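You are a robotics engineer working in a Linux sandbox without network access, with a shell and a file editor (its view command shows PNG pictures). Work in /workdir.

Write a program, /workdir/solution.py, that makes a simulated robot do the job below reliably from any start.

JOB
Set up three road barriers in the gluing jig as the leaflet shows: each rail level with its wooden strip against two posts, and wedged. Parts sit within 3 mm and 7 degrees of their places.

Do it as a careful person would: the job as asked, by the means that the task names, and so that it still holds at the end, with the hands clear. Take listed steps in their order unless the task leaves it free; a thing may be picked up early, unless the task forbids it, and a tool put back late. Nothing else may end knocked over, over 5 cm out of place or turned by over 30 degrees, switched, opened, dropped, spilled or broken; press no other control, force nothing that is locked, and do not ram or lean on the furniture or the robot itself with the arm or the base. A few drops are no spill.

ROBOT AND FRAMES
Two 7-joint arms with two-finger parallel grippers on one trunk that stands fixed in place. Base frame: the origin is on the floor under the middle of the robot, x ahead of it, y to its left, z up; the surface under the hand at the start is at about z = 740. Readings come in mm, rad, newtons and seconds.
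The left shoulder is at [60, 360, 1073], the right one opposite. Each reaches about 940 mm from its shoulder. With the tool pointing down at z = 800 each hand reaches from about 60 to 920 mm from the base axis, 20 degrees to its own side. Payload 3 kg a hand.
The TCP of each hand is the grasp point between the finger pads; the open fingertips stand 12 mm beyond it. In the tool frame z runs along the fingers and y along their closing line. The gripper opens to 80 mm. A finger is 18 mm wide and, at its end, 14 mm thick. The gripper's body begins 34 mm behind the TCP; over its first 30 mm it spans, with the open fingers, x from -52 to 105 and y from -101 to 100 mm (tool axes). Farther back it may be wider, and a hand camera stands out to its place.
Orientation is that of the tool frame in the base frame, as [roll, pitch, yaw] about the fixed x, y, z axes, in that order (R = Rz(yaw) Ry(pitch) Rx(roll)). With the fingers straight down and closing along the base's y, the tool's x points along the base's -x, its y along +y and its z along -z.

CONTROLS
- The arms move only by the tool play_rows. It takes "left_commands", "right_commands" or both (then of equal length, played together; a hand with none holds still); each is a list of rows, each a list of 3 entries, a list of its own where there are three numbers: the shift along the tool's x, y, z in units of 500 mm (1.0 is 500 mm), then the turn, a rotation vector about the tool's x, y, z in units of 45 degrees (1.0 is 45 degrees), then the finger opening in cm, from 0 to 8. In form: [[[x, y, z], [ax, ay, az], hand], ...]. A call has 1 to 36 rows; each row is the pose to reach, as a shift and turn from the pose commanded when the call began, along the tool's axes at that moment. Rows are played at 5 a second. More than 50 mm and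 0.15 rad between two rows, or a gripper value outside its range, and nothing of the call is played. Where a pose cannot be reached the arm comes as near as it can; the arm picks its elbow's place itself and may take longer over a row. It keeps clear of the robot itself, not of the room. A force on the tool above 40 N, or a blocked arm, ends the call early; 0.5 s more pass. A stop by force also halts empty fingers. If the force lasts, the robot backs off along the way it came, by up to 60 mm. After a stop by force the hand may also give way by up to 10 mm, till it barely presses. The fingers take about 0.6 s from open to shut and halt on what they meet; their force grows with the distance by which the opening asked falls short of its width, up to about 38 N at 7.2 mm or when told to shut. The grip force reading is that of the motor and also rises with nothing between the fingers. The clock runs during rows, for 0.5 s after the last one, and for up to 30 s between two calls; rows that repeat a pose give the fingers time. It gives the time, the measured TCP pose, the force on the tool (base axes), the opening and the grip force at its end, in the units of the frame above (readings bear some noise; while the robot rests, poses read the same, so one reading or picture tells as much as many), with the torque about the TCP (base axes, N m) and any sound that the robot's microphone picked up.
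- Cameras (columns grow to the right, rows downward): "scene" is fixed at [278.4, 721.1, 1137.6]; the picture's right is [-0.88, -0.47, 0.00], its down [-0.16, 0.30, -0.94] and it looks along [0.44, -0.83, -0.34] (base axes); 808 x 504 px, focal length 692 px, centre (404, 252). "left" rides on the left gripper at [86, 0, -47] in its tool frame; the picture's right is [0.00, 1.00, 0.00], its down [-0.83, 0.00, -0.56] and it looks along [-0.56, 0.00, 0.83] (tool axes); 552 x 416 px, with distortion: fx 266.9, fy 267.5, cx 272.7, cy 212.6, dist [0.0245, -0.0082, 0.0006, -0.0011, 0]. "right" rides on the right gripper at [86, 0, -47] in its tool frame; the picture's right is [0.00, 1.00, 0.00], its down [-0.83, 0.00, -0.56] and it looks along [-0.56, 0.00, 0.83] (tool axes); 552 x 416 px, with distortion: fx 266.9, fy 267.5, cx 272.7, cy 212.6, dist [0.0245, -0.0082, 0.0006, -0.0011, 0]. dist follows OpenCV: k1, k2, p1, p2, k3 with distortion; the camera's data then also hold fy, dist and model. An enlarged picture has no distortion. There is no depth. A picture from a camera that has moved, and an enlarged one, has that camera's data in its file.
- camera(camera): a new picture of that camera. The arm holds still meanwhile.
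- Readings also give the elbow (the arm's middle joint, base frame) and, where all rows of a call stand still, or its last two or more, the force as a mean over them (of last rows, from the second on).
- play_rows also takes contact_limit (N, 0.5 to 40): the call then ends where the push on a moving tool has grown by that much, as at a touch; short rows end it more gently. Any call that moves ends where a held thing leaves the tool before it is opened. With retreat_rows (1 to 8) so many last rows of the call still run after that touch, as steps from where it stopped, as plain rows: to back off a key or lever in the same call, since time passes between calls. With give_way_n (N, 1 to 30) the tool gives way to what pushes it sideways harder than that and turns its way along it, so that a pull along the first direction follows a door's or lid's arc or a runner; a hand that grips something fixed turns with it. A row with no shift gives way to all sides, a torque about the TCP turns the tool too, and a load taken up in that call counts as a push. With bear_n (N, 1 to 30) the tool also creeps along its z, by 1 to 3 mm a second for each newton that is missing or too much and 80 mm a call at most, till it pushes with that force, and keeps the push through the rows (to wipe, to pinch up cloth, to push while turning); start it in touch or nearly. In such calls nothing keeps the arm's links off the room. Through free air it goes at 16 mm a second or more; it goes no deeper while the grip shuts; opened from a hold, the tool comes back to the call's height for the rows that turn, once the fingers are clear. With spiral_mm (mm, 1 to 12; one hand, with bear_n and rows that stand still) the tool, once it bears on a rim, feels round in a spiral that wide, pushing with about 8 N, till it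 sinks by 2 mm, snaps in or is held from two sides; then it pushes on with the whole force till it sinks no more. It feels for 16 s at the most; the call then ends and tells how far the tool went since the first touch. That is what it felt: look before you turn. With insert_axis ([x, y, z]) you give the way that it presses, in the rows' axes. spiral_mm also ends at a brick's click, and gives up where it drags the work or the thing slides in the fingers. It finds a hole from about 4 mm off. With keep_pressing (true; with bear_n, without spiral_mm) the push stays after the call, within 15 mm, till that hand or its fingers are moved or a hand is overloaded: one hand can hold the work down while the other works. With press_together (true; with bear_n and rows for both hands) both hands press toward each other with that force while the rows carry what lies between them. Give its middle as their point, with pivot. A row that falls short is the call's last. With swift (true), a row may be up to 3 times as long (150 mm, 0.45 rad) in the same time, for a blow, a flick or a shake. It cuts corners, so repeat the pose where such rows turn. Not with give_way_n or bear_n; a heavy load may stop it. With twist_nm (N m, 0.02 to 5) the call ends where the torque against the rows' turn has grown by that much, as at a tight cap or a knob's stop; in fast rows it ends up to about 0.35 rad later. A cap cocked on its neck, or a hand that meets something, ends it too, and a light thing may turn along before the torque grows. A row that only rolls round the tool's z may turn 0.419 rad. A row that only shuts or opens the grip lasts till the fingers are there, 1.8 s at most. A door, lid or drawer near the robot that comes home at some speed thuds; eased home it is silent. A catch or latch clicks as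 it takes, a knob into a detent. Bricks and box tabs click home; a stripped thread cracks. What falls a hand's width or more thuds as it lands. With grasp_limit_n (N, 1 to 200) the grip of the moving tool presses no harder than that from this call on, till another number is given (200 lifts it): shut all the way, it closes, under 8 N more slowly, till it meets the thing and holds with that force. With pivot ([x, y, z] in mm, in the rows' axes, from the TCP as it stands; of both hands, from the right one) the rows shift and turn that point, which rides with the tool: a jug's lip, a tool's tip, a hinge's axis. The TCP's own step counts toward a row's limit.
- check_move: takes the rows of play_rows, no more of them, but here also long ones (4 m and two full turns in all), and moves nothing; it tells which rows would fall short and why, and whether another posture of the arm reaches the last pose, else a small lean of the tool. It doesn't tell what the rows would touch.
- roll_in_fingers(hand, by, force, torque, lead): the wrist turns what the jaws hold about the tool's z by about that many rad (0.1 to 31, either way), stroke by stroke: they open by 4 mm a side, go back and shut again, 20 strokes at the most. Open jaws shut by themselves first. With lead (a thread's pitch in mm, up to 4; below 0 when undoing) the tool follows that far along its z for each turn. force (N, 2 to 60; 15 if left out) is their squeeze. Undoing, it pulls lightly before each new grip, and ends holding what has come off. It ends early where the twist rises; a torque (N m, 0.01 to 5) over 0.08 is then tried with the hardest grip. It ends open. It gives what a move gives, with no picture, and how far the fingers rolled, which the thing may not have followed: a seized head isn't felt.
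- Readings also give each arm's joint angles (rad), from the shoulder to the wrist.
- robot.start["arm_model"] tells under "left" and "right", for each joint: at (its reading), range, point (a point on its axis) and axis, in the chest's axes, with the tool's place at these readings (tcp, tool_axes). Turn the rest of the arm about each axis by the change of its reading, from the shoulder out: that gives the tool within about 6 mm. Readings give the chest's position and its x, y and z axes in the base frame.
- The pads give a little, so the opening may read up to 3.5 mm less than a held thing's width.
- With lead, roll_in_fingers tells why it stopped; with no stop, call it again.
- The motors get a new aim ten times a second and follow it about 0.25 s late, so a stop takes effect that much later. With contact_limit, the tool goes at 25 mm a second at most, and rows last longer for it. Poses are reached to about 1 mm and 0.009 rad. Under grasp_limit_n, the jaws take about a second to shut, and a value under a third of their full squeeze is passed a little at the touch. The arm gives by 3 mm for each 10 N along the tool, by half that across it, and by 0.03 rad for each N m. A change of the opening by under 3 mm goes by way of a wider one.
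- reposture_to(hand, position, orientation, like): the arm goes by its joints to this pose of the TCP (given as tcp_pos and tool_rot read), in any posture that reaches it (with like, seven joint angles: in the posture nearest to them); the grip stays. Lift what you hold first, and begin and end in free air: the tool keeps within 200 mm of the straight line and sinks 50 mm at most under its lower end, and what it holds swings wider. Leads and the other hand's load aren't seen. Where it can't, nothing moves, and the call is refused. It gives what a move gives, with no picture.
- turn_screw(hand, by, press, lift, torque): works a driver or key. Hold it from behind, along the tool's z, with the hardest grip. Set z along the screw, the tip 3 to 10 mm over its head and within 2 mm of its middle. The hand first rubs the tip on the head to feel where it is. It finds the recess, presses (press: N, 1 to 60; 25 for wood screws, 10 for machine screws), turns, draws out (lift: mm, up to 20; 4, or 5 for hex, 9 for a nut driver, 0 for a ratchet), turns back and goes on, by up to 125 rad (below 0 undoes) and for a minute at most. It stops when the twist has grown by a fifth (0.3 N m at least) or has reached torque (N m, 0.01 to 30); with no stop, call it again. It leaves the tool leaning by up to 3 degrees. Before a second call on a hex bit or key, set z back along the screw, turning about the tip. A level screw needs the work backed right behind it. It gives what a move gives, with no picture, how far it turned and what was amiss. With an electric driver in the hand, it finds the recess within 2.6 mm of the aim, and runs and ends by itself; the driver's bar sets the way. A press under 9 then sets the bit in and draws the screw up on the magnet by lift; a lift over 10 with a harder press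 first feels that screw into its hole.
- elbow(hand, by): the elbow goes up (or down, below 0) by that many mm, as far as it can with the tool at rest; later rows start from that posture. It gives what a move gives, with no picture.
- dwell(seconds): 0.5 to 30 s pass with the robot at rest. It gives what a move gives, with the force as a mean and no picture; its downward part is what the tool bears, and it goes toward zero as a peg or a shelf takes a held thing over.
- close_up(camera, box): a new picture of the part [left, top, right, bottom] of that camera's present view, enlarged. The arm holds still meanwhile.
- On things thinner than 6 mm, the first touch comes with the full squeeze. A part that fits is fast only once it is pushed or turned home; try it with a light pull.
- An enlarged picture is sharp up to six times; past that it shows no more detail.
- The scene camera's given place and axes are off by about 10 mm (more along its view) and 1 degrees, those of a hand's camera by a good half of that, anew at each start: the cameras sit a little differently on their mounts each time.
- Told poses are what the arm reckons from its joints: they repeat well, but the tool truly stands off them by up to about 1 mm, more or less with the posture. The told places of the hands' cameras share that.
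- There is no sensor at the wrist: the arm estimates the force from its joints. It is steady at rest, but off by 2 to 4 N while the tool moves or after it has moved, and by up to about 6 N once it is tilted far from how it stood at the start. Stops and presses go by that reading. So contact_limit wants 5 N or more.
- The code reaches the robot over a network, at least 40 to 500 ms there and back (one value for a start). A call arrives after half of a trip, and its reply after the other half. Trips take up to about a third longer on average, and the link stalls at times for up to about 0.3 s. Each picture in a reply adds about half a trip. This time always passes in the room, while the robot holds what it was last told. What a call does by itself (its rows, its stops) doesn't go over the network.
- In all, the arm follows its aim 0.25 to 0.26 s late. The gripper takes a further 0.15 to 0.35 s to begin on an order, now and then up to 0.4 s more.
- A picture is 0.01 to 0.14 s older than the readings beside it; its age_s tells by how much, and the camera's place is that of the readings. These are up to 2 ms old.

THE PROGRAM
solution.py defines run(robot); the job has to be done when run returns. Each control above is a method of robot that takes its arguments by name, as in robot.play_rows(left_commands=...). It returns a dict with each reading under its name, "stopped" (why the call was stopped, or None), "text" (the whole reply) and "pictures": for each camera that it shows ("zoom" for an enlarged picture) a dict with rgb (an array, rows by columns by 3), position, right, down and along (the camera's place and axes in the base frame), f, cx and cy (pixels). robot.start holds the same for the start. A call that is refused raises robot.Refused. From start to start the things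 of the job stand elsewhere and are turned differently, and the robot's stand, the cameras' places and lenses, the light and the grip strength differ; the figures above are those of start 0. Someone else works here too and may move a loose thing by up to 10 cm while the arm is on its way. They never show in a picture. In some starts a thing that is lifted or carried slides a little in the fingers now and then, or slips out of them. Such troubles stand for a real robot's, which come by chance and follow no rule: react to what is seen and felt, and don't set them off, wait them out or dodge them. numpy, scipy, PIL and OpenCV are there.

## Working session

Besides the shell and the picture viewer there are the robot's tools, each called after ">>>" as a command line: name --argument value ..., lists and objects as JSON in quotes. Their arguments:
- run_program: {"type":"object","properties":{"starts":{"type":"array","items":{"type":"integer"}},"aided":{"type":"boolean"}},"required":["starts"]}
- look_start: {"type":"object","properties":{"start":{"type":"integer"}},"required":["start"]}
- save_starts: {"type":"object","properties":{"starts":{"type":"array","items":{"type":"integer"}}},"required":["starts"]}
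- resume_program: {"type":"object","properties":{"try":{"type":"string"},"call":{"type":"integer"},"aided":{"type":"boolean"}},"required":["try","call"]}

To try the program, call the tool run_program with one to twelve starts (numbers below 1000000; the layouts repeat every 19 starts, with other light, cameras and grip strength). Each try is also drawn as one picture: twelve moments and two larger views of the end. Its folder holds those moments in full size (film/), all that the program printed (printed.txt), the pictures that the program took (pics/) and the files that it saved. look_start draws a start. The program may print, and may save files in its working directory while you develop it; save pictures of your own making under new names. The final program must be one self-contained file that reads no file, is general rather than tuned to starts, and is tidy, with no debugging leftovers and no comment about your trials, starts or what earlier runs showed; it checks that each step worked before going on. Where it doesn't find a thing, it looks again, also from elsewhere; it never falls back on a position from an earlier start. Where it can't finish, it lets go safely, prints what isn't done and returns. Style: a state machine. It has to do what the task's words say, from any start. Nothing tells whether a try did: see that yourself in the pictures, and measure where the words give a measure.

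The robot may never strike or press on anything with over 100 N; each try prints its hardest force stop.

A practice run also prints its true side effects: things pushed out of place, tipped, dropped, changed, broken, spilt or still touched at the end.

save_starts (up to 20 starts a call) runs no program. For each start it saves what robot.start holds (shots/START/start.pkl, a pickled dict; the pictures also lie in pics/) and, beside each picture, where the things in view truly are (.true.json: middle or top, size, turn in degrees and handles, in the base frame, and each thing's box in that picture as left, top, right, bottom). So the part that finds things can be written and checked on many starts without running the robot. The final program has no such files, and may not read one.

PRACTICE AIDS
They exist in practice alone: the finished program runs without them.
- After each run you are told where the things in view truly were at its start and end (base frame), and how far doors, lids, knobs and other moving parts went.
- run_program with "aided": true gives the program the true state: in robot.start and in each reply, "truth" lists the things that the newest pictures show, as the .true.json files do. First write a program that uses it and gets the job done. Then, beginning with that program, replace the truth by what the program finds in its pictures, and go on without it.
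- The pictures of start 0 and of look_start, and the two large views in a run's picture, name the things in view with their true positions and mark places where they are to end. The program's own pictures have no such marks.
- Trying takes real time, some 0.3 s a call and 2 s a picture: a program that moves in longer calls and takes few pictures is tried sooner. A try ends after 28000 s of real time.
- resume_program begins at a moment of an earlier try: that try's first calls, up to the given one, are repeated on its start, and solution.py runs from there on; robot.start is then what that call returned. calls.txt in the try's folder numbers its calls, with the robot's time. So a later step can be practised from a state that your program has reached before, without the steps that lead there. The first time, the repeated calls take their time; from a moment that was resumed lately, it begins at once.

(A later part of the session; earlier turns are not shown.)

```bash
cd /workdir; cat src/h_job.py
```

```text
# ---------------------------------------------------------------- the state machine

# The way into each place as (x, z) offsets in the jig's frame: two stops to look, then the last stretch.
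WAYS_IN = {"post": [(0, 36), (0, 10), (0, -1.5)],
           "rail": [(-1.2, 40), (-1.2, 20), (-1.0, 12), (0, 6), (0, -1.5)],
           "wedge": [(-1.8, 44), (-1.2, 26), (-1.0, 14), (-0.4, -2.5)]}
MOST_TROUBLES, MOST_MOVES = 30, 70
# How far the jig may be drawn from where it stood.
JIG_LEEWAY = 44.0


class Job:
    """Each state is a method that returns the next state."""

    def __init__(self, robot):
        self.bench = Bench()
        self.rig = Rig(robot, self.bench)
        self.wide_views, self.set_downs, self.calibrated = [], [], False
        self.plan = self.hand = self.load = self.last_seen = self.attempt = None
        self.fix, self.troubles, self.moves, self.leeway = np.eye(4), 0, 0, JIG_LEEWAY

    def run(self):
        state = self.calibrate
        while state != self.finish:
            try:
                state = state()
            except Exception as trouble:
                print(f"Trouble in {state.__name__}: {trouble}")
                self.troubles += 1
                state = self.recover if self.troubles < MOST_TROUBLES else self.finish
        self.finish()

    # ------------------------------------------------------------ moving

    def parked(self, hand):
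        return max(apart(self.rig.aims[hand], PARKS[hand])) < 5

    def space(self, hand):
        other = OTHER[hand]
        extra = [BERTHS[other]] if self.parked(other) else self.rig.gripper(other)
        return Space(self.bench, self.rig.chains[hand], extra)

    def go(self, hand, goal):
        if max(apart(self.rig.aims[hand], goal)) > 1.5:
            load = self.load if hand == self.hand else None
            opening = max(self.rig.width(hand), self.rig.openings[hand])
            self.rig.move(hand, self.space(hand).route(self.rig.aims[hand], goal, opening, load))

    def untwist(self, hand):
        if self.rig.twisted(hand):
            self.go(hand, UNTWIST_AT[hand])
            self.rig.untwist(hand)

    def park(self, hand):
        if not self.parked(hand):
            self.untwist(hand)
            self.go(hand, PARKS[hand])

    def ready(self, hand):
        """Takes the other hand out of the way and puts this arm's joints in order."""
        self.park(OTHER[hand])
        self.untwist(hand)

    def visit(self, hand, station):
        """Brings a hand to a place to look from, or a little short of it; tells whether it could."""
        space = Space(self.bench, self.rig.chains[hand], [BERTHS[OTHER[hand]]])
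        for tool in (shift(x=-back) @ station for back in (0, 40, 80, 120)):
            if np.isfinite(space.strain(tool)[0]) and min(space.body_gap(tool), space.finger_gap(tool, OPEN)) > 15:
                self.ready(hand)
                self.go(hand, tool)
                return True
        return False

    def carried(self, tool):
        """The tool pose, raised till the held part clears everything on the bench."""
        bottom = self.load.at(tool @ self.load.frame).bottom
        return shift(z=self.bench.table + CARRY_HEIGHTS[self.load.kind] - bottom) @ tool

    def check_grip(self):
        if self.rig.width(self.hand) < 2.0:
            raise Trouble(f"the {self.load.kind} is no longer in the fingers")

    def close_on(self, plan, tool):
        """Feels its way to a grip and closes the fingers there."""
        rig, hand, kind = self.rig, plan.hand, plan.part.kind
        rig.grip(hand, plan.opening)
        by_the_tips = kind == "rail" and not plan.grip.firm
        touched = rig.feel(hand, [backed(tool, back) for back in [55, 4.5, 3, 1.5, 0] + [-1.5, -3] * by_the_tips], 6.5)
        if touched and (inverse(tool) @ rig.aims[hand])[2, 3] < -2.5:
            raise Trouble(f"the fingers met something above the {kind}")
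        rig.shut(hand)
        if not -4.5 < rig.width(hand) - plan.grip.width < 2.5:
            raise Trouble(f"the fingers did not close on the {kind}")

    def let_go(self):
        """Opens the fingers a little, draws them off the part and opens them wide."""
        rig, hand = self.rig, self.hand
        width = rig.width(hand) + 1.5
        opening = self.space(hand).crowding(rig.aims[hand], width, (3.2, 1.8))[1]
        self.load = None
        rig.grip(hand, max(opening, width + 2.5))
        if rig.feel(hand, [backed(rig.aims[hand], 30)], 12):
            raise Trouble("the open fingers caught on something")
        rig.move(hand, rig.line(hand, shift(z=35) @ rig.aims[hand]))
        rig.grip(hand, OPEN)

    # ------------------------------------------------------------ looking

    def register(self, view, others=()):
        """Corrects a view's pose by the jig that it shows; gives the correction, or None."""
        seen, merit = self.bench.match_jig(view, others)
        if merit < 0.45:
            return None
        fix = self.bench.jig.frame @ inverse(seen.frame)
        view.frame, view.tool = fix @ view.frame, fix @ view.tool
        view.blockers = [thing.at(fix @ thing.frame) for thing in view.blockers[:2]] + view.blockers[2:]
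        return fix

    def recheck(self, hand, part):
        """Looks closely at a known part; tells whether it is still there."""
        return self.bench.update(part, self.rig.zoom(hand, part.box, 14))

    def scan(self, hand, thorough=False):
        """Checks the known things under a hand's camera and makes out new parts."""
        bench, view = self.bench, self.rig.look(hand)
        bench.track(view)
        for part in bench.loose():
            if view.scale(part.middle) > 0.6 and view.open_to(part.skin[::20]).mean() > 0.8:
                self.recheck(hand, part)
        for colour in ("blue", "red", "dark"):
            tried = []
            while len(tried) < 14:
                patch = next((points for points in bench.blobs(view, colour)
                              if all(np.linalg.norm(points.mean(0) - old) > 8 for old in tried)), None)
                if patch is None:
                    break
                tried.append(patch.mean(0))
                length = np.linalg.norm(np.ptp(patch, axis=0))
                kinds = {"blue": ["rail"] * (length > 62).item(), "red": ["wedge"],
                         "dark": ["rail"] * (length > 90).item() + ["post"] * (length < 190).item()}[colour]
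                self.make_out(hand, patch, [kind for kind in kinds if kind in bench.missing()], thorough)
        return view

    def make_out(self, hand, patch, kinds, thorough):
        if kinds:
            view = self.rig.zoom(hand, patch, 32)
            part, merit = better(*(self.bench.recognise(kind, [view], patch, None, thorough) for kind in kinds))
            if merit > LIKELY - 0.1 * thorough and judge(part, [view], self.bench.things())[1] > 0.5:
                part.views, part.doubtful = [view], unclear(part, merit, [view])
                self.bench.parts.append(part)

    def views_around(self, spot, distance, directions):
        """Brings a camera to look at a spot from one direction after another; yields its hand each time."""
        for yaw, pitch in directions:
            for hand in sorted(HANDS, key=lambda hand: -SIDE[hand] * spot[1]):
                if self.visit(hand, camera_aimed(spot, distance, yaw * SIDE[hand], pitch)):
                    yield hand
                    break

    def settle_doubts(self):
        """Looks from two more sides at each doubtful part that is still wanted; keeps those that are borne out."""
        bench = self.bench
        doubtful = [part for part in bench.parts if part.doubtful]
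        for part in sorted(doubtful, key=lambda part: -judge(part, part.views[-1:])[0]):
            views = []
            if part.kind in bench.missing():
                hands = self.views_around(part.middle, 260, ((-50, 35), (20, 35), (-20, 15), (0, 45)))
                views = [self.rig.zoom(hand, part.box, 25) for hand in itertools.islice(hands, 2)]
            bench.parts.remove(part)
            if views:
                others = bench.things()
                seen, merit = bench.either_way(bench.refit(part, views, (6, 3, 1.5, 0.8), others), views, others)
                if merit < SURE:
                    seen, merit = better((seen, merit), bench.recognise(part.kind, views, part.skin, None, True))
                if merit > LIKELY and bench.could_be(seen, views):
                    seen.views = views
                    bench.parts.append(seen)

    def measure_load(self, views):
        """Finds how the held part sits in the fingers; the first view is that of its own hand."""
        tool, others = views[0].tool, self.bench.things()
        expected = self.load.at(tool @ self.load.frame)
        axes = np.kron(np.eye(2), tool[:3, :3])
        pinched = axes @ np.diag([0.2, 1.0, 0.2, 6000, 2000, 6000]) @ axes.T

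        def tried(guess, reaches):
            thing, merit = best_fit([guess], views, reaches, pinched, others)
            return thing, merit - 0.15 * np.tanh(sum(miss(thing.kind, thing.frame, expected.frame)) / 25)

        seen, merit = tried(expected, (2.5, 1.2, 0.6))
        if merit < 0.8 or max(miss(seen.kind, seen.frame, expected.frame)) > 2.5:
            guesses = [seen, fit(expected, views, (8, 6, 4), pinched, others)]
            for angles in np.arange(-17, 18).reshape(7, 5) * (1.2 if expected.kind == "rail" else 3):
                slid = expected.at(turned(expected.frame, about(tool[:3, 1], angles[2]), tool[:3, 3]))
                turns = [about(tool[:3, 1], angle) @ expected.frame[:3, :3] for angle in angles]
                spots = grid(slid.middle, (18, 0, 18), 1.5, tool[:3, :3].T)
                guesses += sweep(slid.kind, views, turns, spots, 1.0, False, 1)
            seen, merit = better(*(tried(guess, (2, 1, 0.6)) for guess in guesses))
        if merit < 0.3:
            raise Trouble(f"the {expected.kind} is not seen in the fingers")
        self.load, self.last_seen = seen.at(inverse(tool) @ seen.frame), seen.middle
        return seen

    def measure_at_jig(self, goal):
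        """Measures the held part against the jig; gives its pose."""
        self.check_grip()
        rig, hand = self.rig, self.hand
        held = self.load.at(self.fix @ rig.aims[hand] @ self.load.frame)
        both = np.vstack([held.box, held.at(goal).box])
        views = [rig.zoom(hand, both, 25)]
        fix = self.register(views[0], [held])
        if fix is None:
            raise Trouble("the jig is not where it was")
        self.fix = fix
        return self.measure_load(views + self.jig_view(OTHER[hand], both, [held]))

    def jig_view(self, hand, points, others=()):
        """What a hand sees of a spot over the jig, as a list of one view or none."""
        view = self.rig.zoom(hand, points, 40)
        return [] if self.register(view, others) is None else [view]

    def sight_jaws(self, hand):
        view = self.rig.look(hand)
        jaws = Thing("jaws", view.tool)
        spots = grid(jaws.middle, (16, 16, 28), 2.0, view.frame[:3, :3].T)
        seen = fit(sweep("jaws", [view.without_blockers()], [view.tool[:3, :3]], spots, 1.5)[0], [view],
                   (2.5, 1.5, 1), UNTURNED)
        self.rig.mounts[hand] = inverse(view.told) @ jaws.frame @ inverse(seen.frame) @ view.frame
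        views = [self.rig.zoom(hand, carry(jaws.frame, solid.corners), 7).without_blockers()
                 for solid in jaws.shape.solids[::2]]
        seen, merit = best_fit([jaws], views, (1.5, 1, 0.5))
        if merit < 0.3:
            self.rig.mounts[hand] = np.eye(4)
            raise Trouble(f"the {hand} camera does not show its fingers")
        self.wide_views.append(self.rig.look(hand))
        return [(view, seen) for view in views]

    def sight_jig(self, hand, jig):
        view = self.rig.zoom(hand, jig.box, 15)
        turns = yaws([jig.frame[:3, :3]], (-3, -1.5, 0, 1.5, 3))
        guesses = sweep("jig", [view], turns, grid(jig.middle, (24, 24, 6), 3.0), 2.5, False, 2)
        seen, merit = best_fit(guesses, [view], (4, 2.5, 1.5, 0.8), FREE, self.bench.parts)
        return [(view, seen)] if merit > 0.45 else []

    def look_for(self, name, centre, reach, angles, slack):
        """Finds a fixture in the pictures at hand, or else in new ones and farther afield."""
        bench = self.bench
        found = bench.find_fixture(name, self.wide_views[2:], centre, reach, angles, slack)
        bench.fixtures[name] = found[0]
        if found[1] < 0.53:
            self.wide_views += [self.rig.look(hand) for hand in self.views_around(centre, 480, ((0, 45), (-30, 45)))]
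            found = better(*(bench.find_fixture(name, self.wide_views[2:], centre, wider * reach, angles, slack)
                             for wider in (1, 2.2)))
            bench.fixtures[name] = found[0]

    def look_over_jig(self):
        """Finds anew, from two sides, where the jig stands and which of its places are filled."""
        bench, views = self.bench, []
        for hand, pitch in zip(HANDS, (47, 28)):
            if self.visit(hand, camera_aimed(bench.jig.middle, 300, -35 * SIDE[hand], pitch)):
                views.append(self.rig.zoom(hand, bench.jig.box))
                seen, merit = bench.match_jig(views[-1])
                if merit < 0.6:
                    bench.track(self.rig.look(hand))
                    views[-1] = self.rig.zoom(hand, bench.jig.box)
                    seen, merit = bench.match_jig(views[-1])
                if merit > 0.45:
                    bench.slide(bench.jig, seen.frame)
        bench.slide(bench.jig, fit(bench.jig, views, (2, 1, 0.8), FLAT, bench.parts).frame)
        views = [view for view in views if self.register(view) is not None]
        if not views:
            self.calibrated = False
            raise Trouble("the jig is not where it was")
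        before, bench.parts = bench.things(), bench.loose()
        for place, (kind, _) in enumerate(PLACES):
            seat, others = Thing(kind, bench.goal(place)), [old for old in before if bench.place_of(old) != place]
            part, merit = bench.find_in(seat, views, others)
            if merit > 0.45 and (merit < SURE or not sits_at(part, seat.frame)):
                part, merit = bench.find_in(seat, views + self.jig_view(views[-1].hand, part.box), others)
            if merit > 0.55 and bench.could_be(part, views):
                part.views, part.doubtful = views, not sits_at(part, seat.frame)
                bench.parts.append(part)

    # ------------------------------------------------------------ states

    def calibrate(self):
        """Finds the jig, and from it and the fingers how each camera sits on its mount."""
        rig, bench = self.rig, self.bench
        sightings, self.wide_views = [], []
        for hand in HANDS:
            rig.openings[hand] = OPEN
            self.park(hand)
            sightings += self.sight_jaws(hand)
        for ahead in (520, 420, 620):
< truncated lines 295-412 >
...s out the topmost of them."""
        bench = self.bench

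        def freed_by(parts):
            return any(Planner(self.rig, bench, stray, parts).all_takes(stray.frame, (0, 7, 14)).values())

        needed = sorted((part for part in bench.parts if bench.place_of(part) is not None), key=bench.place_of)
        if not freed_by(needed):
            return None
        for part in list(needed):
            rest = [other for other in needed if other is not part]
            if not any(part in bench.covering(bench.place_of(other)) for other in rest) and freed_by(rest):
                needed = rest
        return cheapest(Planner(self.rig, bench, part).set_aside() for part in needed[-1:])

    def make_room(self, planners, wanted):
        """Moves a wanted part out of a tight spot, or else the part that stands nearest to one."""
        def crowd(planner):
            return min((other.part.gaps(planner.part.skin).min() for other in wanted), default=np.inf)

        plans = (planner.set_aside() for planner in sorted(planners, key=crowd)
                 if crowd(planner) < 90 and not self.was_set_down(planner.part))
        return next(filter(None, plans), None)

    def was_set_down(self, part):
        return any(kind == part.kind and np.linalg.norm(part.middle - middle) < 8 for kind, middle in self.set_downs)

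    def clear_before_jig(self):
        """The jig stands too far off; takes away the parts that it would meet when drawn nearer."""
        bench = self.bench
        way = bench.jig.at(shift(-self.leeway - 20, 0, -10) @ bench.jig.frame)
        self.plan = cheapest(Planner(self.rig, bench, part, (), [way]).set_aside() for part in bench.loose()
                             if min(thing.gaps(part.skin).min() for thing in (way, bench.jig)) < 3)
        return self.fetch if self.plan else self.draw_jig

    def draw_jig(self):
        """Grips a socket of the jig and slides the jig toward the robot."""
        rig, bench, jig = self.rig, self.bench, self.bench.jig
        planner = Planner(rig, bench, jig)
        plan = planner.moved_to(shift(x=-self.leeway) @ jig.frame, planner.all_takes(jig.frame))
        if plan is None:
            self.leeway = 0
            return self.choose
        self.hand = hand = plan.hand
        self.ready(hand)
        self.attempt = jig.frame @ plan.grip.take
        self.go(hand, backed(self.attempt))
        fix = self.register(rig.zoom(hand, self.attempt[None, :3, 3], 70))
        if fix is None:
            raise Trouble("the jig is not where it was")
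        self.close_on(plan, inverse(fix) @ self.attempt)
        start = rig.aims[hand]
        rig.feel(hand, [shift(x=-self.leeway) @ start], 25)
        gone = start[0, 3] - rig.aims[hand][0, 3]
        self.leeway -= max(gone, 10)
        bench.slide(jig, shift(x=-gone) @ jig.frame)
        self.let_go()
        return self.inspect

    def fetch(self):
        """Goes to the chosen part and looks at it once more from above it."""
        plan = self.plan
        hand, part, grip = plan.hand, plan.part, plan.grip
        self.hand, self.last_seen, self.fix, planned = hand, part.middle, np.eye(4), part.frame
        self.ready(hand)
        self.attempt = part.frame @ grip.take
        edge_on = part.kind == "rail" and grip.firm
        self.go(hand, shift(*-28 * edge_on * part.frame[:2, 0]) @ backed(self.attempt))
        if not self.recheck(hand, part) or part.doubtful:
            self.bench.failures.append(self.attempt)
            return self.search
        twins = alike(part.kind, part.frame)
        if part.kind == "wedge" and tilt(planned) > 30:
            twins.append(part.frame @ WEDGE_FLIP)
        part.frame = min(twins, key=lambda twin: apart(twin, planned)[1])
        if max(miss(part.kind, part.frame, planned)) > 3.5:
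            return self.choose
        return self.slide_clear if plan.sliding else self.pick_up

    def slide_clear(self):
        """Presses the fingertips on a rail that lies in a tight spot and slides it into the open."""
        rig, hand, rail = self.rig, self.hand, self.plan.part
        rig.grip(hand, self.plan.opening)
        if not rig.feel(hand, [backed(rail.frame @ self.plan.grip.take, back) for back in (55, 6, 3, 0, -3, -6)], 6):
            raise Trouble("the fingertips did not meet the rail")
        pressed = shift(z=-3.5) @ rig.aims[hand]
        rig.move(hand, [pressed])
        rig.feel(hand, [shift(*(self.plan.goal - rail.frame)[:2, 3]) @ pressed], 15)
        rail.frame = shift(*(rig.aims[hand] - pressed)[:2, 3]) @ rail.frame
        rail.views, rail.doubtful, self.last_seen = [], True, rail.middle
        rig.move(hand, rig.line(hand, shift(z=1.5 * HOVER) @ rig.aims[hand]))
        rig.grip(hand, OPEN)
        return self.choose if self.recheck(hand, rail) and not rail.doubtful else self.search

    def pick_up(self):
        """Grips the chosen part and lifts it."""
        rig, plan = self.rig, self.plan
        hand, part, grip = plan.hand, plan.part, plan.grip
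        tool = part.frame @ grip.take
        self.close_on(plan, tool)
        self.bench.parts.remove(part)
        self.load = part.at(inverse(rig.aims[hand]) @ tool @ inverse(grip.frame))
        self.load.frame[1, 3] = inverse(grip.frame)[1, 3]
        if rig.feel(hand, [shift(z=26) @ rig.aims[hand]], 12):
            raise Trouble(f"the {part.kind} did not come free")
        rig.move(hand, rig.line(hand, self.carried(rig.aims[hand])))
        self.check_grip()
        return self.hand_over if plan.taker else self.set_down if plan.place is None else self.set_in

    def hand_over(self):
        """Holds the rail out; the other hand takes it by its faces."""
        rig, giver, taker, grip = self.rig, self.hand, OTHER[self.hand], self.plan.taker
        self.go(giver, Planner(rig, self.bench, self.load).meeting(giver, self.plan.grip.frame, grip))
        for hands in ([giver], [giver, taker]):
            self.check_grip()
            box = carry(rig.aims[giver], self.load.box)
            rail = self.measure_load([rig.zoom(hand, box) for hand in hands])
            between = inverse(rig.aims[giver]) @ rail.frame @ grip.frame
            crowding = 5 - GRIPPER.gaps(carry(between, GRIPPER.skin)).min()
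            if crowding > 22:
                raise Trouble("the rail has slid too far to be handed over")
            tool = rail.frame @ shift(y=np.sign(grip.frame[1, 0]) * max(crowding, 0)) @ grip.frame
            if taker not in hands:
                self.go(taker, tool @ shift(60, 0, -45))
                rig.move(taker, rig.line(taker, tool @ shift(10, 0, -35)))
        rig.grip(taker, 24)
        if rig.feel(taker, [backed(tool, 28), tool], 8):
            raise Trouble("the taking hand met something")
        rig.shut(taker)
        if not 2.0 < rig.width(taker) < 10:
            raise Trouble("the taking hand missed the rail")
        self.hand, self.load = taker, rail.at(inverse(tool) @ rail.frame)
        rig.grip(giver, 40)
        rig.move(giver, rig.line(giver, rig.aims[giver] @ shift(5, 0, -25)))
        rig.openings[giver] = OPEN
        rig.move(giver, rig.line(giver, rig.aims[giver] @ shift(110, 0, -30)))
        self.park(giver)
        return self.set_in

    def set_down(self):
        """Puts the held part on the table and looks how it has come to rest."""
        rig, hand, goal = self.rig, self.hand, self.plan.goal
        self.attempt = goal @ inverse(self.load.frame)
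        self.go(hand, self.carried(self.attempt))
        for height in (12, -5):
            self.check_grip()
            box = carry(rig.aims[hand], self.load.box)
            views = [rig.zoom(hand, box, 14)] + self.jig_view(OTHER[hand], np.vstack([box, self.bench.jig.box]))
            self.measure_load(views)
            tool = goal @ inverse(self.load.frame)
            if rig.feel(hand, [shift(z=z) @ tool for z in (height + 15, height)], 5.5):
                break
        part = self.load.at(rig.aims[hand] @ self.load.frame)
        self.let_go()
        part.doubtful = part.kind == "wedge"
        self.bench.parts.append(part)
        self.set_downs.append((part.kind, part.middle))
        return self.choose if self.recheck(hand, part) and not part.doubtful else self.search

    def set_in(self):
        """Lines the held part up with its place by sight and lowers it in by touch."""
        rig, hand, goal, kind = self.rig, self.hand, self.plan.goal, self.load.kind
        offsets = [shift(*self.bench.jig.frame[:3, :3] @ (x, 0, z)) for x, z in WAYS_IN[kind]]

        def tool(offset):
            return inverse(self.fix) @ offset @ goal @ inverse(self.load.frame)

        self.attempt = tool(np.eye(4))
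        self.go(hand, self.carried(tool(offsets[0])))
        for _ in range(4):
            self.measure_at_jig(goal)
            space, home = self.space(hand), goal @ inverse(self.load.frame)
            if min(space.body_gap(home), space.finger_gap(home, rig.width(hand) + 4)) < -0.5:
                raise Trouble(f"the {kind} has slid too far in the fingers")
            rig.feel(hand, [tool(offset) for offset in offsets[:2]], 7)
            if max(miss(kind, self.measure_at_jig(goal).frame, offsets[1] @ goal)) < 2.5:
                self.press_home([tool(offset) for offset in offsets[1:]], tool(np.eye(4))[2, 3])
                part = self.measure_at_jig(goal)
                if sits_at(part, goal):
                    self.let_go()
                    self.bench.parts.append(part)
                    return self.verify
            rig.feel(hand, [shift(z=tool(offsets[0])[2, 3] - rig.aims[hand][2, 3]) @ rig.aims[hand]], 15)
        raise Trouble(f"the {kind} does not go into its place")

    def press_home(self, way, height):
        """Lowers the held part; where it sticks on a chamfer above its seat, works it round in a small circle."""
        rig, hand = self.rig, self.hand
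        rig.feel(hand, way, 10)
        for radius in (0.7, 1.3):
            if 1.3 < rig.reading(hand)[2, 3] - height < 14:
                pressed = shift(z=rig.reading(hand)[2, 3] - 2.0 - way[-1][2, 3]) @ way[-1]
                rig.play(hand, [shift(*radius * about(EZ, turn)[0]) @ pressed for turn in range(0, 450, 45)])
                rig.feel(hand, [pressed, way[-1]], 10)

    def verify(self):
        """Checks that the part stayed in its place when the fingers left it."""
        bench, part = self.bench, self.bench.parts[-1]
        views = [self.rig.zoom(self.hand, part.box, 30)]
        self.register(views[0])
        views += self.jig_view(OTHER[self.hand], part.box)
        seen, merit = bench.find_in(part.at(bench.goal(self.plan.place)), views, bench.things(part))
        part.frame, part.views = seen.frame, views
        if merit < 0.4:
            bench.parts.remove(part)
            raise Trouble(f"the {part.kind} did not stay in its place")
        same_step = any(PLACES[place][0] == part.kind for place in bench.empty_places())
        nudged = apart(self.fix @ bench.jig.frame, bench.jig.frame)[0] > 2.5
        return self.choose if same_step and part.kind != "rail" and not nudged else self.inspect

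    def inspect(self):
        """Checks all that has been set into the jig so far."""
        self.look_over_jig()
        if not self.bench.empty_places():
            return self.finish
        return self.search if self.bench.missing() else self.choose

    def recover(self):
        """Gets the hands free and clear, then goes on from what can be seen."""
        rig = self.rig
        if self.load and rig.width(self.hand) < 2.0:
            self.load, self.last_seen = None, rig.aims[self.hand][:3, 3]
        elif self.attempt is not None:
            self.bench.failures.append(self.attempt)
        if self.plan and self.plan.part in self.bench.loose():
            self.plan.part.doubtful = True
        self.attempt = None
        self.withdraw()
        if self.load:
            return self.unload if self.plan is None or self.plan.place is None else self.put_away
        return self.take_stock

    def take_stock(self):
        """After a trouble, looks at the jig and at the spot where it happened."""
        if not self.calibrated:
            return self.calibrate
        self.look_over_jig()
        return self.search

    def withdraw(self):
        rig = self.rig
        for hand in sorted(HANDS, key=lambda hand: hand == self.hand):
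            empty = not (self.load and hand == self.hand)
            if empty and rig.openings[hand] == 0:
                rig.grip(hand, rig.width(hand) + 8)
            with suppress(Trouble):
                if empty and apart(*rig.aims.values())[0] < 150:
                    rig.feel(hand, [backed(rig.aims[hand], 30), rig.aims[hand] @ shift(110, 0, -50)], 15)
                elif empty and rig.aims[hand][2, 3] < self.bench.table + 80:
                    rig.feel(hand, [backed(rig.aims[hand], 30)], 15)
            with suppress(Trouble):
                rise = self.bench.table + 160 - rig.aims[hand][2, 3]
                if rise > 3:
                    rig.feel(hand, [shift(z=rise) @ rig.aims[hand]], 15)
            if empty and rig.openings[hand] < OPEN:
                rig.grip(hand, OPEN)

    def put_away(self):
        """Plans to leave the held part on the table, so that it can be gripped afresh."""
        self.ready(self.hand)
        grip = Grip(inverse(self.load.frame), None, self.rig.width(self.hand), 0, False)
        planner = Planner(self.rig, self.bench, self.load)
        self.plan = planner.onto_table({self.hand: [(0, grip, 0)]}, planner.resting_turns())
        if self.plan is None:
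            return self.unload
        self.set_down()
        return self.take_stock

    def unload(self):
        """Lowers whatever the fingers hold onto a bare spot of the table, by touch alone."""
        if self.load:
            self.ready(self.hand)
            self.last_seen = Planner(self.rig, self.bench, self.load).table_spots()[0]
            tool = tool_pose(self.last_seen + FINGERTIP * EZ, -45 * SIDE[self.hand])
            self.go(self.hand, shift(z=150) @ tool)
            self.rig.feel(self.hand, [tool], 6)
            self.let_go()
        return self.take_stock

    def finish(self):
        """Lets go of what is still held, takes the hands clear and tells what is not done."""
        for step in (self.withdraw, self.unload, lambda: self.park("left"), lambda: self.park("right")):
            try:
                step()
            except Exception as trouble:
                print(f"Trouble while taking the hands clear: {trouble}")
        empty = self.bench.empty_places() if self.calibrated else range(len(PLACES))
        for kind in NEEDED:
            count = sum(PLACES[place][0] == kind for place in empty)
            if count:
                print(f"Not done: {count} of {NEEDED[kind]} {kind}s are not in place.")
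        if not empty:
            print("All three barriers are set up and wedged.")


def run(robot):
    Job(robot).run()
```

```bash
cd /workdir; sed -n 292,414p src/h_job.py
```

```text
            self.park(hand)
            sightings += self.sight_jaws(hand)
        for ahead in (520, 420, 620):
            for hand in HANDS:
                self.go(hand, camera_station((ahead, 190 * SIDE[hand], bench.table + 350), 0, 26))
                self.wide_views.append(rig.look(hand))
            jig = better(*(bench.find_fixture("jig", [view], (680, -40, bench.table), (200, 260), ANY_YAW, 7)
                           for view in self.wide_views[-2:]))[0]
            seen = [self.sight_jig(hand, jig) for hand in HANDS]
            if any(seen):
                break
        else:
            raise Trouble("the jig is not in sight")
        sightings += sum(seen, [])
        jig = sightings[-1][1]
        bench.fixtures["jig"] = jig = jig.at(pose(about(EZ, heading(jig.frame[:, 0])),
                                                  (*jig.frame[:2, 3], bench.table)))
        for hand in HANDS:
            side = SIDE[hand]
            for yaw, pitch in ((-10, 42), (-45, 54), (-88, 36), (-60, 18)):
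                if self.visit(hand, camera_aimed(jig.middle + (-40, 45 * side, 0), 300, yaw * side, pitch)):
                    sightings += self.sight_jig(hand, jig)
        if any(sum(view.hand == hand for view, _ in sightings) < 4 for hand in HANDS):
            raise Trouble("too few good pictures of the jig")
        for _ in range(2):
            rig.mounts, jig.frame = solve_mounts(sightings, jig)
            for view in self.wide_views + [view for view, _ in sightings]:
                view.frame = view.told @ rig.mounts[view.hand]
            sightings = [(view, fit(jig if seen.kind == "jig" else seen.at(view.tool), [view], (2.2, 1.3, 0.7)))
                         for view, seen in sightings]
        bench.table = jig.frame[2, 3]
        return self.find_fixtures

    def find_fixtures(self):
        """Finds the two boards, the leaflet and the sample, and sees what the jig holds."""
        bench = self.bench
        for name, offset, reach, angles, slack in (
                ("post board", (0, 300, 0), (120, 120), ANY_YAW, 6),
                ("rail board", (0, -300, 0), (120, 120), ANY_YAW, 6),
                ("leaflet", (300, 0, 0), (130, 220), range(-36, 37, 6), 6),
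                ("sample", (78, 0, BOARD_TOP), (20, 30), range(-21, 22, 3), 3)):
            if name not in bench.fixtures:
                base = bench.fixtures["rail board"].frame if name == "sample" else shift(*bench.jig.frame[:3, 3])
                self.look_for(name, carry(base, offset), np.array(reach), heading(base[:, 0]) + angles, slack)
        bench.parts = []
        self.look_over_jig()
        self.calibrated = True
        return self.survey

    def survey(self):
        """Looks over the bench, from more and more places beside the jig, till every part is found."""
        bench = self.bench
        rounds = [((-70, 370), (-200, 200)), ((-20, 170), (-250, 420), (-260, 0)),
                  ((20, 300), (-110, 40), (-120, 520), (-330, 220))]
        for number, spots in enumerate(rounds):
            for hand, (x, y) in itertools.product(HANDS[::-1], spots):
                eye = bench.jig.frame[:3, 3] + (x, y * SIDE[hand], 330)
                eye[1] = np.clip(eye[1], bench.wall + ELBOW_RADIUS + 25, 520)
                if (number == 0 or bench.missing()) and self.visit(hand, camera_station(eye, 0, 20)):
                    self.wide_views = self.wide_views[-15:] + [self.scan(hand, number == 2)]
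            for name, thing in bench.fixtures.items():
                if name != "jig":
                    thing.frame = fit(thing, self.wide_views, (3, 1.5), FLAT, bench.things(thing)).frame
            bench.find_wall(self.wide_views)
            bench.map_cloth(self.wide_views)
            self.settle_doubts()
            if not bench.missing():
                break
        return self.choose

    def search(self):
        """Looks for a lost part around where it was last seen."""
        if self.last_seen is None:
            return self.survey
        spot = np.r_[self.last_seen[:2], self.bench.table]
        for number, hand in enumerate(self.views_around(spot, 310, ((0, 22), (-60, 30), (20, 35)))):
            self.scan(hand, number > 0)
            self.settle_doubts()
            if not self.bench.missing():
                return self.choose
        return self.survey

    def choose(self):
        """Picks the next move."""
        bench = self.bench
        self.moves, self.attempt = self.moves + 1, None
        if self.moves > MOST_MOVES:
            return self.finish
        if not bench.empty_places():
            return self.inspect
        place = bench.next_place()
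        kind = PLACES[place][0]
        if self.leeway > 5 and not Planner(self.rig, bench, Thing(kind, bench.goal(place)), bench.parts).reaches(place):
            return self.clear_before_jig
        planners = [Planner(self.rig, bench, part) for part in bench.loose()]
        fitting = [planner for planner in planners if planner.part.kind == kind]
        on_jig = [planner for planner in planners if bench.jig.gaps(planner.part.skin - 6 * EZ).min() < -2]
        self.plan = (cheapest(Planner(self.rig, bench, part).set_aside() for part in bench.covering(place)[-1:])
                     or self.best_plan([planner for planner in on_jig if planner in fitting], place)
                     or cheapest(planner.set_aside() for planner in on_jig)
                     or cheapest(self.dig_out(planner.part) for planner in on_jig)
                     or self.best_plan(fitting, place)
                     or self.make_room(planners, fitting))
        if self.plan is None:
            bench.parts = [part for part in bench.parts if bench.place_of(part) is not None]
            bench.cloth_give, bench.failures = bench.cloth_give + 20, []
            self.last_seen, self.troubles = None, self.troubles + MOST_TROUBLES // 4
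            raise Trouble(f"no {kind} can be brought to its place")
        return self.fetch

    def best_plan(self, planners, place):
        plan = cheapest(planner.direct(place) for planner in planners)
        for way, worth in ((Planner.handed_over, 40), (Planner.slid_clear, 56),
                           (Planner.relayed, 55 if PLACES[place][0] != "rail" else 150)):
            for planner in sorted(planners, key=lambda planner: tilt(planner.part.frame)):
                if plan is None or plan.cost > worth and not self.was_set_down(planner.part):
                    plan = cheapest([plan, way(planner, place)])
        return plan

    def dig_out(self, stray):
        """Where seated parts keep the fingers from a stray part on the jig, takes out the topmost of them."""
        bench = self.bench
```

```bash
cd /workdir; cat src/a_geom.py src/b_models.py
```

```text
"""Sets up three road barriers in the gluing jig: six posts, three rails, three wedges.

Every part is found by fitting its solid model to the hand cameras' pictures, carried by a
grasp that is checked against a model of the bench, measured again in the fingers, set in
by touch and looked at once more before the state machine goes on.
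Lengths are in mm; a pose is a 4 x 4 matrix.
"""
import itertools
from collections import namedtuple
from contextlib import suppress

import cv2
import numpy as np
from scipy.optimize import least_squares
from scipy.spatial import ConvexHull, cKDTree
from scipy.spatial.transform import Rotation

# ---------------------------------------------------------------- poses

EX, EY, EZ = np.eye(3)


def pose(rot=None, at=(0, 0, 0)):
    out = np.eye(4)
    if rot is not None:
        out[:3, :3] = rot
    out[:3, 3] = at
    return out


def shift(x=0.0, y=0.0, z=0.0):
    return pose(None, (x, y, z))


def spin(vector):
    """The rotation matrix of a rotation vector."""
    return cv2.Rodrigues(np.asarray(vector, float))[0]


def about(axis, degrees):
    return spin(np.radians(degrees) * np.asarray(axis, float))


def rotvec(rot):
    return Rotation.from_matrix(rot).as_rotvec()


def inverse(frame):
    return pose(frame[:3, :3].T, -frame[:3, :3].T @ frame[:3, 3])


def carry(frame, points):
    return np.asarray(points, float) @ frame[:3, :3].T + frame[:3, 3]


def unit(vector):
    return vector / np.maximum(np.linalg.norm(vector, axis=-1, keepdims=True), 1e-12)


def cross(a, b):
    return a[..., [1, 2, 0]] * b[..., [2, 0, 1]] - a[..., [2, 0, 1]] * b[..., [1, 2, 0]]


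def apart(a, b):
    """How far two poses lie apart, in mm and degrees."""
    cosine = (np.sum(a[:3, :3] * b[:3, :3]) - 1) / 2
    return np.linalg.norm(a[:3, 3] - b[:3, 3]), np.degrees(np.arccos(np.clip(cosine, -1, 1)))


def heading(vector):
    return np.degrees(np.arctan2(vector[1], vector[0]))


def turned(frame, rot, centre):
    """The pose after a turn about a point of the room."""
    return pose(rot, centre - rot @ centre) @ frame


# ---------------------------------------------------------------- solid models

def block(xs, ys, zs):
    return np.array(list(itertools.product(xs, ys, zs)), float)


def prism(profile, axis, ends):
    """A convex profile drawn out along an axis."""
    return np.array([np.insert(np.array(p, float), axis, end) for p in profile for end in ends])


class Solid:
    """A convex piece of one material."""

    def __init__(self, corners, material):
        self.corners, self.material = corners, material
        planes = ConvexHull(corners).equations
        self.planes = planes[np.sort(np.unique(planes.round(4) + 0.0, axis=0, return_index=True)[1])]
        self.touching = np.abs(corners @ self.planes[:, :3].T + self.planes[:, 3]) < 1e-3

    def edges(self):
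        shared = self.touching.astype(int) @ self.touching.T
        return list(zip(*np.nonzero(np.triu(shared, 1) >= 2)))

    def skin(self, step):
        """Points spread over all faces."""
        points = [self.corners]
        for i, j in self.edges():
            count = int(np.linalg.norm(self.corners[j] - self.corners[i]) / step) + 2
            points.append(np.linspace(self.corners[i], self.corners[j], count))
        for plane, on in zip(self.planes, self.touching.T):
            rim = self.corners[on]
            u = unit(rim[1] - rim[0])
            axes = np.array([u, cross(plane[:3], u)])
            flat = (rim - rim[0]) @ axes.T
            grid = block(*(np.arange(lo + step / 2, hi, step) for lo, hi in zip(flat.min(0), flat.max(0))), [0])
            if len(grid):
                grid = rim[0] + grid[:, :2] @ axes
                points.append(grid[(grid @ self.planes[:, :3].T + self.planes[:, 3]).max(1) < 1e-3])
        return np.vstack(points)


class Shape:
    """A union of convex solids, with sample points on the edges that a camera can see."""

    def __init__(self, pieces, step, skin_step=3.0, most=60):
        self.solids = [Solid(*piece) for piece in pieces]
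        self.materials = np.array([s.material for s in self.solids])
        self.corners = np.vstack([s.corners for s in self.solids])
        self.low, self.high = self.corners.min(0), self.corners.max(0)
        self.middle = (self.low + self.high) / 2
        self.radius = np.linalg.norm(self.high - self.middle)
        self.box = block(*zip(self.low, self.high))
        self.planes = np.vstack([s.planes for s in self.solids]).astype(np.float32)
        self.first = np.cumsum([0] + [len(s.planes) for s in self.solids[:-1]])
        self._sample_edges(step, most)
        skin = np.vstack([s.skin(skin_step) for s in self.solids])
        self.skin = skin[np.unique((skin / min(skin_step / 2, 1.5)).round(), axis=0, return_index=True)[1]]

    def gaps(self, points):
        """For each point and solid, about how far the point lies outside it."""
        heights = points.astype(np.float32) @ self.planes[:, :3].T + self.planes[:, 3]
        return np.maximum.reduceat(heights, self.first, axis=1)

    def _sample_edges(self, step, most):
        ends, shares, base = [], [], 0
        for solid in self.solids:
            for i, j in solid.edges():
                length = np.linalg.norm(solid.corners[j] - solid.corners[i])
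                count = min(int(np.ceil((length / step) ** 0.8)), most) if length > min(1.5 * step, 2.2) else 0
                ends += [(base + i, base + j)] * count
                shares += [(k + 0.7) / (count + 0.4) for k in range(count)]
            base += len(solid.corners)
        ends, shares = np.array(ends), np.array(shares)[:, None]
        a, b = self.corners[ends[:, 0]], self.corners[ends[:, 1]]
        points, along = a + shares * (b - a), unit(b - a)
        u = unit(cross(along, np.array([0.31, 0.57, 0.76])))
        v = cross(along, u)
        names = np.unique(self.materials, return_inverse=True)[1]
        ring = []
        for angle in np.linspace(0, 2 * np.pi, 24, endpoint=False):
            gaps = self.gaps(points + 0.15 * (np.cos(angle) * u + np.sin(angle) * v))
            ring.append(np.where(gaps.min(1) < 0, names[gaps.argmin(1)], -1))
        ring = np.array(ring)
        filled = (ring >= 0).sum(0)
        mixed = ((ring >= 0) & (ring != ring.max(0))).any(0)
        keep = (filled < 23) & (mixed | (np.abs(filled - 12) > 1))
        self.points, self.along = points[keep], along[keep]
        self.ends, self.shares = ends[keep], shares[keep]

    def _spans(self, points, eye, grow):
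        """Where the rays from the eye enter and leave each solid; 1 is at the point."""
        normals, offsets = self.planes[:, :3], self.planes[:, 3] - np.float32(grow)
        start = normals @ eye.astype(np.float32) + offsets
        rate = (points - eye).astype(np.float32) @ normals.T
        rate[np.abs(rate) < 1e-6] = 1e-6
        when = -start / rate
        return (np.maximum.reduceat(np.where(rate < 0, when, 0), self.first, axis=1),
                np.minimum.reduceat(np.where(rate > 0, when, 9), self.first, axis=1))

    def hides(self, points, eye, grow=-0.04):
        """Which of the points this shape hides from the eye; all in its own frame."""
        enter, leave = self._spans(points, eye, grow)
        return (enter < np.minimum(leave, 1)).any(1)

    def shows(self, points, eye):
        """The material that the eye sees in the direction of each point, or an empty name."""
        enter, leave = self._spans(points, eye, 0.0)
        enter[enter >= leave] = 9
        return np.where(enter.min(1) < 9, self.materials[enter.argmin(1)], "")


# ---------------------------------------------------------------- the things of the job

JIG_TOP, BOARD_TOP = 17.4, 8.0
ROWS = (-52.0, 12.0, 76.0)
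WEDGE_HOLDERS, RAIL_HOLDERS = (-59.7, 5.3, 70.3), (-85.0, -40.0, 5.0)
POST_Y, RAIL_X, RAIL_Z, WEDGE_X = 70.0, -15.0, 26.75, -18.3


def moved(pieces, x=0.0, y=0.0, z=0.0):
    return [(corners + (x, y, z), material) for corners, material in pieces]


def mirrored(profile):
    return [(a, side * b) for a, b in profile for side in (-1, 1)]


def post_pieces():
    """Origin under the middle of the foot, x along the web, z up."""
    foot = np.vstack([block((-19.6, 19.6), (-19.6, 19.6), (0, 2.9)), block((-17.1, 17.1), (-17.1, 17.1), (6.7,))])
    flange = prism(mirrored([(11.25, 5.7), (9.4, 5.7), (8.5, 1.6)]), 2, (6.7, 37.2))
    web = block((-8.5, 8.5), (-1.6, 1.6), (6.7, 37.2))
    return [(foot, "dark"), (flange, "grey"), (flange * (-1, 1, 1), "grey"), (web, "grey")]


def rail_pieces():
    """Origin in the middle, x toward the wooden strip, y along the rail."""
    half = prism([(-1.15, 0), (-1.15, 10.5), (-2.1, 10.5), (-3.3, 5.0), (-2.2, 0)], 1, (-105, 105))
    back = block((-1.15, -0.95), (-105, 105), (-10.5, 10.5))
    strip = prism(mirrored([(-0.95, 5.5), (2.0, 5.5), (3.3, 4.2)]), 1, (-105, 105))
    return [(half, "blue"), (half * (1, 1, -1), "blue"), (back, "dark"), (strip, "brown")]


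def wedge_pieces():
    """Origin under the straight face, which looks along x; the thin end is down."""
    levels = [block((bevel - 8.85 - z / 10, -bevel), (bevel - 12, 12 - bevel), (z,))
              for z, bevel in ((0, 1.2), (1.2, 0), (51.1, 0), (52, 0.9))]
    return [(np.vstack(levels), "red")]


def socket_pieces():
    side = prism([(12.4, 0), (16.9, 0), (16.9, 14.4), (14.4, 14.4), (12.4, 12.4)], 0, (-19.4, 4.6))
    back = prism([(-19.4, 0), (-9.8, 0), (-11.4, 18.9), (-13.7, 21.8), (-19.4, 21.8)], 1, (-12.4, 12.4))
    lip = prism([(4.6, 0), (0, 0), (0, 10.35), (1.5, 11.85), (4.6, 11.85)], 1, (-12.4, 12.4))
    return [(corners, "wood") for corners in (side, side * (1, -1, 1), back, lip)]


def fork_pieces(seat):
    top = seat + 13.5
    prong = prism([(3.5, seat), (7.6, seat), (7.6, top), (5.5, top), (3.5, top - 2)], 1, (94.2, 109.4))
    end = prism([(105.4, seat), (109.4, seat), (109.4, top), (107.4, top), (105.4, top - 2)], 0, (-3.5, 3.5))
    fork = (block((-7.6, 7.6), (94.2, 109.4), (0, seat)), prong, prong * (-1, 1, 1), end)
    return [(corners * (1, side, 1), "wood") for corners in fork for side in (-1, 1)]


def pocket_pieces():
    profile = [(19.95, 0), (23.6, 0), (23.6, 4.9), (21.45, 4.9), (19.95, 3.4)]
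    wall = np.array([(r, side * r, z) for r, z in profile for side in (-1, 1)])
    return [(wall @ about(EZ, turn).T, "wood") for turn in (0, 90, 180, 270)]


def jaw_pieces():
    """The fingertips of the fully open gripper as its own camera sees them, in the tool frame."""
    pad = [(side * x, z) for x, z in ((8.8, -6.0), (8.8, 8.0), (7.2, 10.2), (3.5, 12.0)) for side in (-1, 1)]
    back = [(0.977 * x, z - 0.2) for x, z in pad]
    return [(prism(profile, 1, (side * inner, side * outer)), material) for side in (-1, 1)
            for profile, inner, outer, material in ((pad, 39.9, 49.4, "dark"), (back, 48.2, 54.4, "grey"))]


def plate(half_x, half_y, bottom, top):
    return [(block((-half_x, half_x), (-half_y, half_y), (bottom, top)), "wood")]


def pair(pieces):
    return moved(pieces, y=-POST_Y) + moved(pieces, y=POST_Y)


def in_rows(pieces, xs, y, z):
    return [piece for x in xs for piece in moved(pieces, x, y, z)]


JIG_PLATE = plate(109.7, 119.75, 4.0, JIG_TOP)
JIG_ROW = pair(pocket_pieces()) + moved(fork_pieces(16.3), RAIL_X) + moved(socket_pieces(), WEDGE_X)
SHAPES = {
    "post": Shape(post_pieces(), 1.6, 2.5),
    "rail": Shape(rail_pieces(), 0.9, 2.5, 30),
    "wedge": Shape(wedge_pieces(), 1.0, 2.5),
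    "sample": Shape(pair(post_pieces()) + moved(rail_pieces(), -14.55, 0, RAIL_Z), 3.0),
    "jig": Shape(JIG_PLATE + in_rows(JIG_ROW, ROWS, 0, JIG_TOP), 9.0, 3.5),
    "post board": Shape(plate(104.7, 109.7, 0, BOARD_TOP)
                        + in_rows(socket_pieces(), WEDGE_HOLDERS, -75, BOARD_TOP), 5.0, 3.5),
    "rail board": Shape(plate(104.8, 119.8, 0, BOARD_TOP)
                        + in_rows(fork_pieces(6.0), RAIL_HOLDERS, 0, BOARD_TOP), 5.0, 3.5),
    "leaflet": Shape([(prism([(0, 7), (149, 265), (151.6, 263.5), (2.6, 5.5)], 1, (-210, 210)), "paper")], 3.0, 8.0),
    "jaws": Shape(jaw_pieces(), 1.0, 20.0),
}
HALF_TURNS = {"post": pose(about(EZ, 180)), "rail": pose(about(EX, 180))}
WEDGE_FLIP = turned(np.eye(4), about(EY, -5.7) @ about(EZ, 180), np.array([-5.72, 0, 26]))
PLACES = ([("post", shift(x, y, JIG_TOP)) for x in ROWS[::-1] for y in (-POST_Y, POST_Y)]
          + [("rail", shift(x + RAIL_X, 0, JIG_TOP + RAIL_Z)) for x in ROWS[::-1]]
          + [("wedge", shift(x + WEDGE_X, 0, JIG_TOP)) for x in ROWS[::-1]])
HOLDERS = ([("post board", "wedge", shift(x, -75, BOARD_TOP)) for x in WEDGE_HOLDERS]
           + [("rail board", "rail", shift(x, 0, BOARD_TOP + 16.5)) for x in RAIL_HOLDERS])

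# The gripper in the tool frame; a finger's y counts outward from the face of its pad.
FINGER = Shape([(prism([(side * x, z) for x, z in ((9.3, -5.5), (9.3, 10.0), (7.0, 12.3)) for side in (-1, 1)],
                       1, (0, 14.4)), "dark"),
                (np.vstack([block((-9.3, 9.3), (0, 14.4), (3,)), block((-10.5, 10.5), (0, 26.5), (-22, -36))]),
                 "grey")], 50.0, 4.0)
GRIPPER = Shape([(corners, "grey") for corners in (
    np.vstack([block((-20, 20), (-101, 101), (-34,)), block((-32, 32), (-103, 103), (-85, -112))]),
    block((-53, 0), (-17, 17), (-80, -44)),
    prism([(92, -46), (107, -68), (28, -102), (28, -82), (68, -60)], 1, (-14, 14)),
    prism([48 * about(EZ, turn)[0, :2] for turn in range(0, 360, 45)], 2, (-112, -330)),
    prism([96 * about(EZ, turn)[0, :2] for turn in range(0, 360, 45)], 2, (-112, -152)))], 50.0, 9.0)
# The room that is left around a resting hand.
BERTH = Shape([(prism([140 * about(EZ, turn)[0, :2] for turn in range(0, 360, 30)], 2, (30, -380)), "grey")],
              50.0, 14.0)


class Thing:
    """A shape at a pose."""

    def __init__(self, kind, frame, shape=None):
        self.kind, self.frame, self.shape = kind, frame, shape or SHAPES[kind]
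        self.views, self.doubtful = [], False

    @property
    def middle(self):
        return carry(self.frame, self.shape.middle)

    @property
    def box(self):
        return carry(self.frame, self.shape.box)

    @property
    def skin(self):
        return carry(self.frame, self.shape.skin)

    @property
    def bottom(self):
        return carry(self.frame, self.shape.corners)[:, 2].min()

    @property
    def settled(self):
        """Whether it has been made out beyond doubt, from two directions."""
        rays = unit(np.array([view.eye for view in self.views]).reshape(-1, 3) - self.middle)
        return not self.doubtful and (rays @ rays.T < 0.95).any()

    def at(self, frame):
        return Thing(self.kind, frame, self.shape)

    def gaps(self, points):
        return self.shape.gaps(carry(inverse(self.frame), points)).min(1)

    def hides(self, points, eye, grow):
        rays = unit(points - eye)
        near = np.linalg.norm(cross(rays, self.middle - eye), axis=1) < self.shape.radius + grow
        if near.any():
            back = inverse(self.frame)
            near[near] = self.shape.hides(carry(back, points[near]), carry(back, eye), grow)
        return near


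def alike(kind, frame):
    """All poses in which a part looks the same."""
    return [frame, frame @ HALF_TURNS[kind]] if kind in HALF_TURNS else [frame]


def miss(kind, frame, goal):
    """How far a part's middle is from a goal and how far it is turned, in mm and degrees."""
    middle = shift(*SHAPES[kind].middle)
    return min((apart(twin @ middle, goal @ middle) for twin in alike(kind, frame)), key=lambda m: m[1])


def sits_at(part, goal):
    """Whether a part is down in its seat; there the forks leave a rail no play along its length."""
    off = (carry(inverse(goal), part.middle) - part.shape.middle) * (1, 0.4 if part.kind == "rail" else 1, 1)
    ends_off = np.linalg.norm(cross(part.frame[:3, 1], goal[:3, 1])) * part.shape.high[1]
    return np.linalg.norm(off) < 2.4 and miss(part.kind, part.frame, goal)[1] < 5.5 and ends_off < 2.6
```

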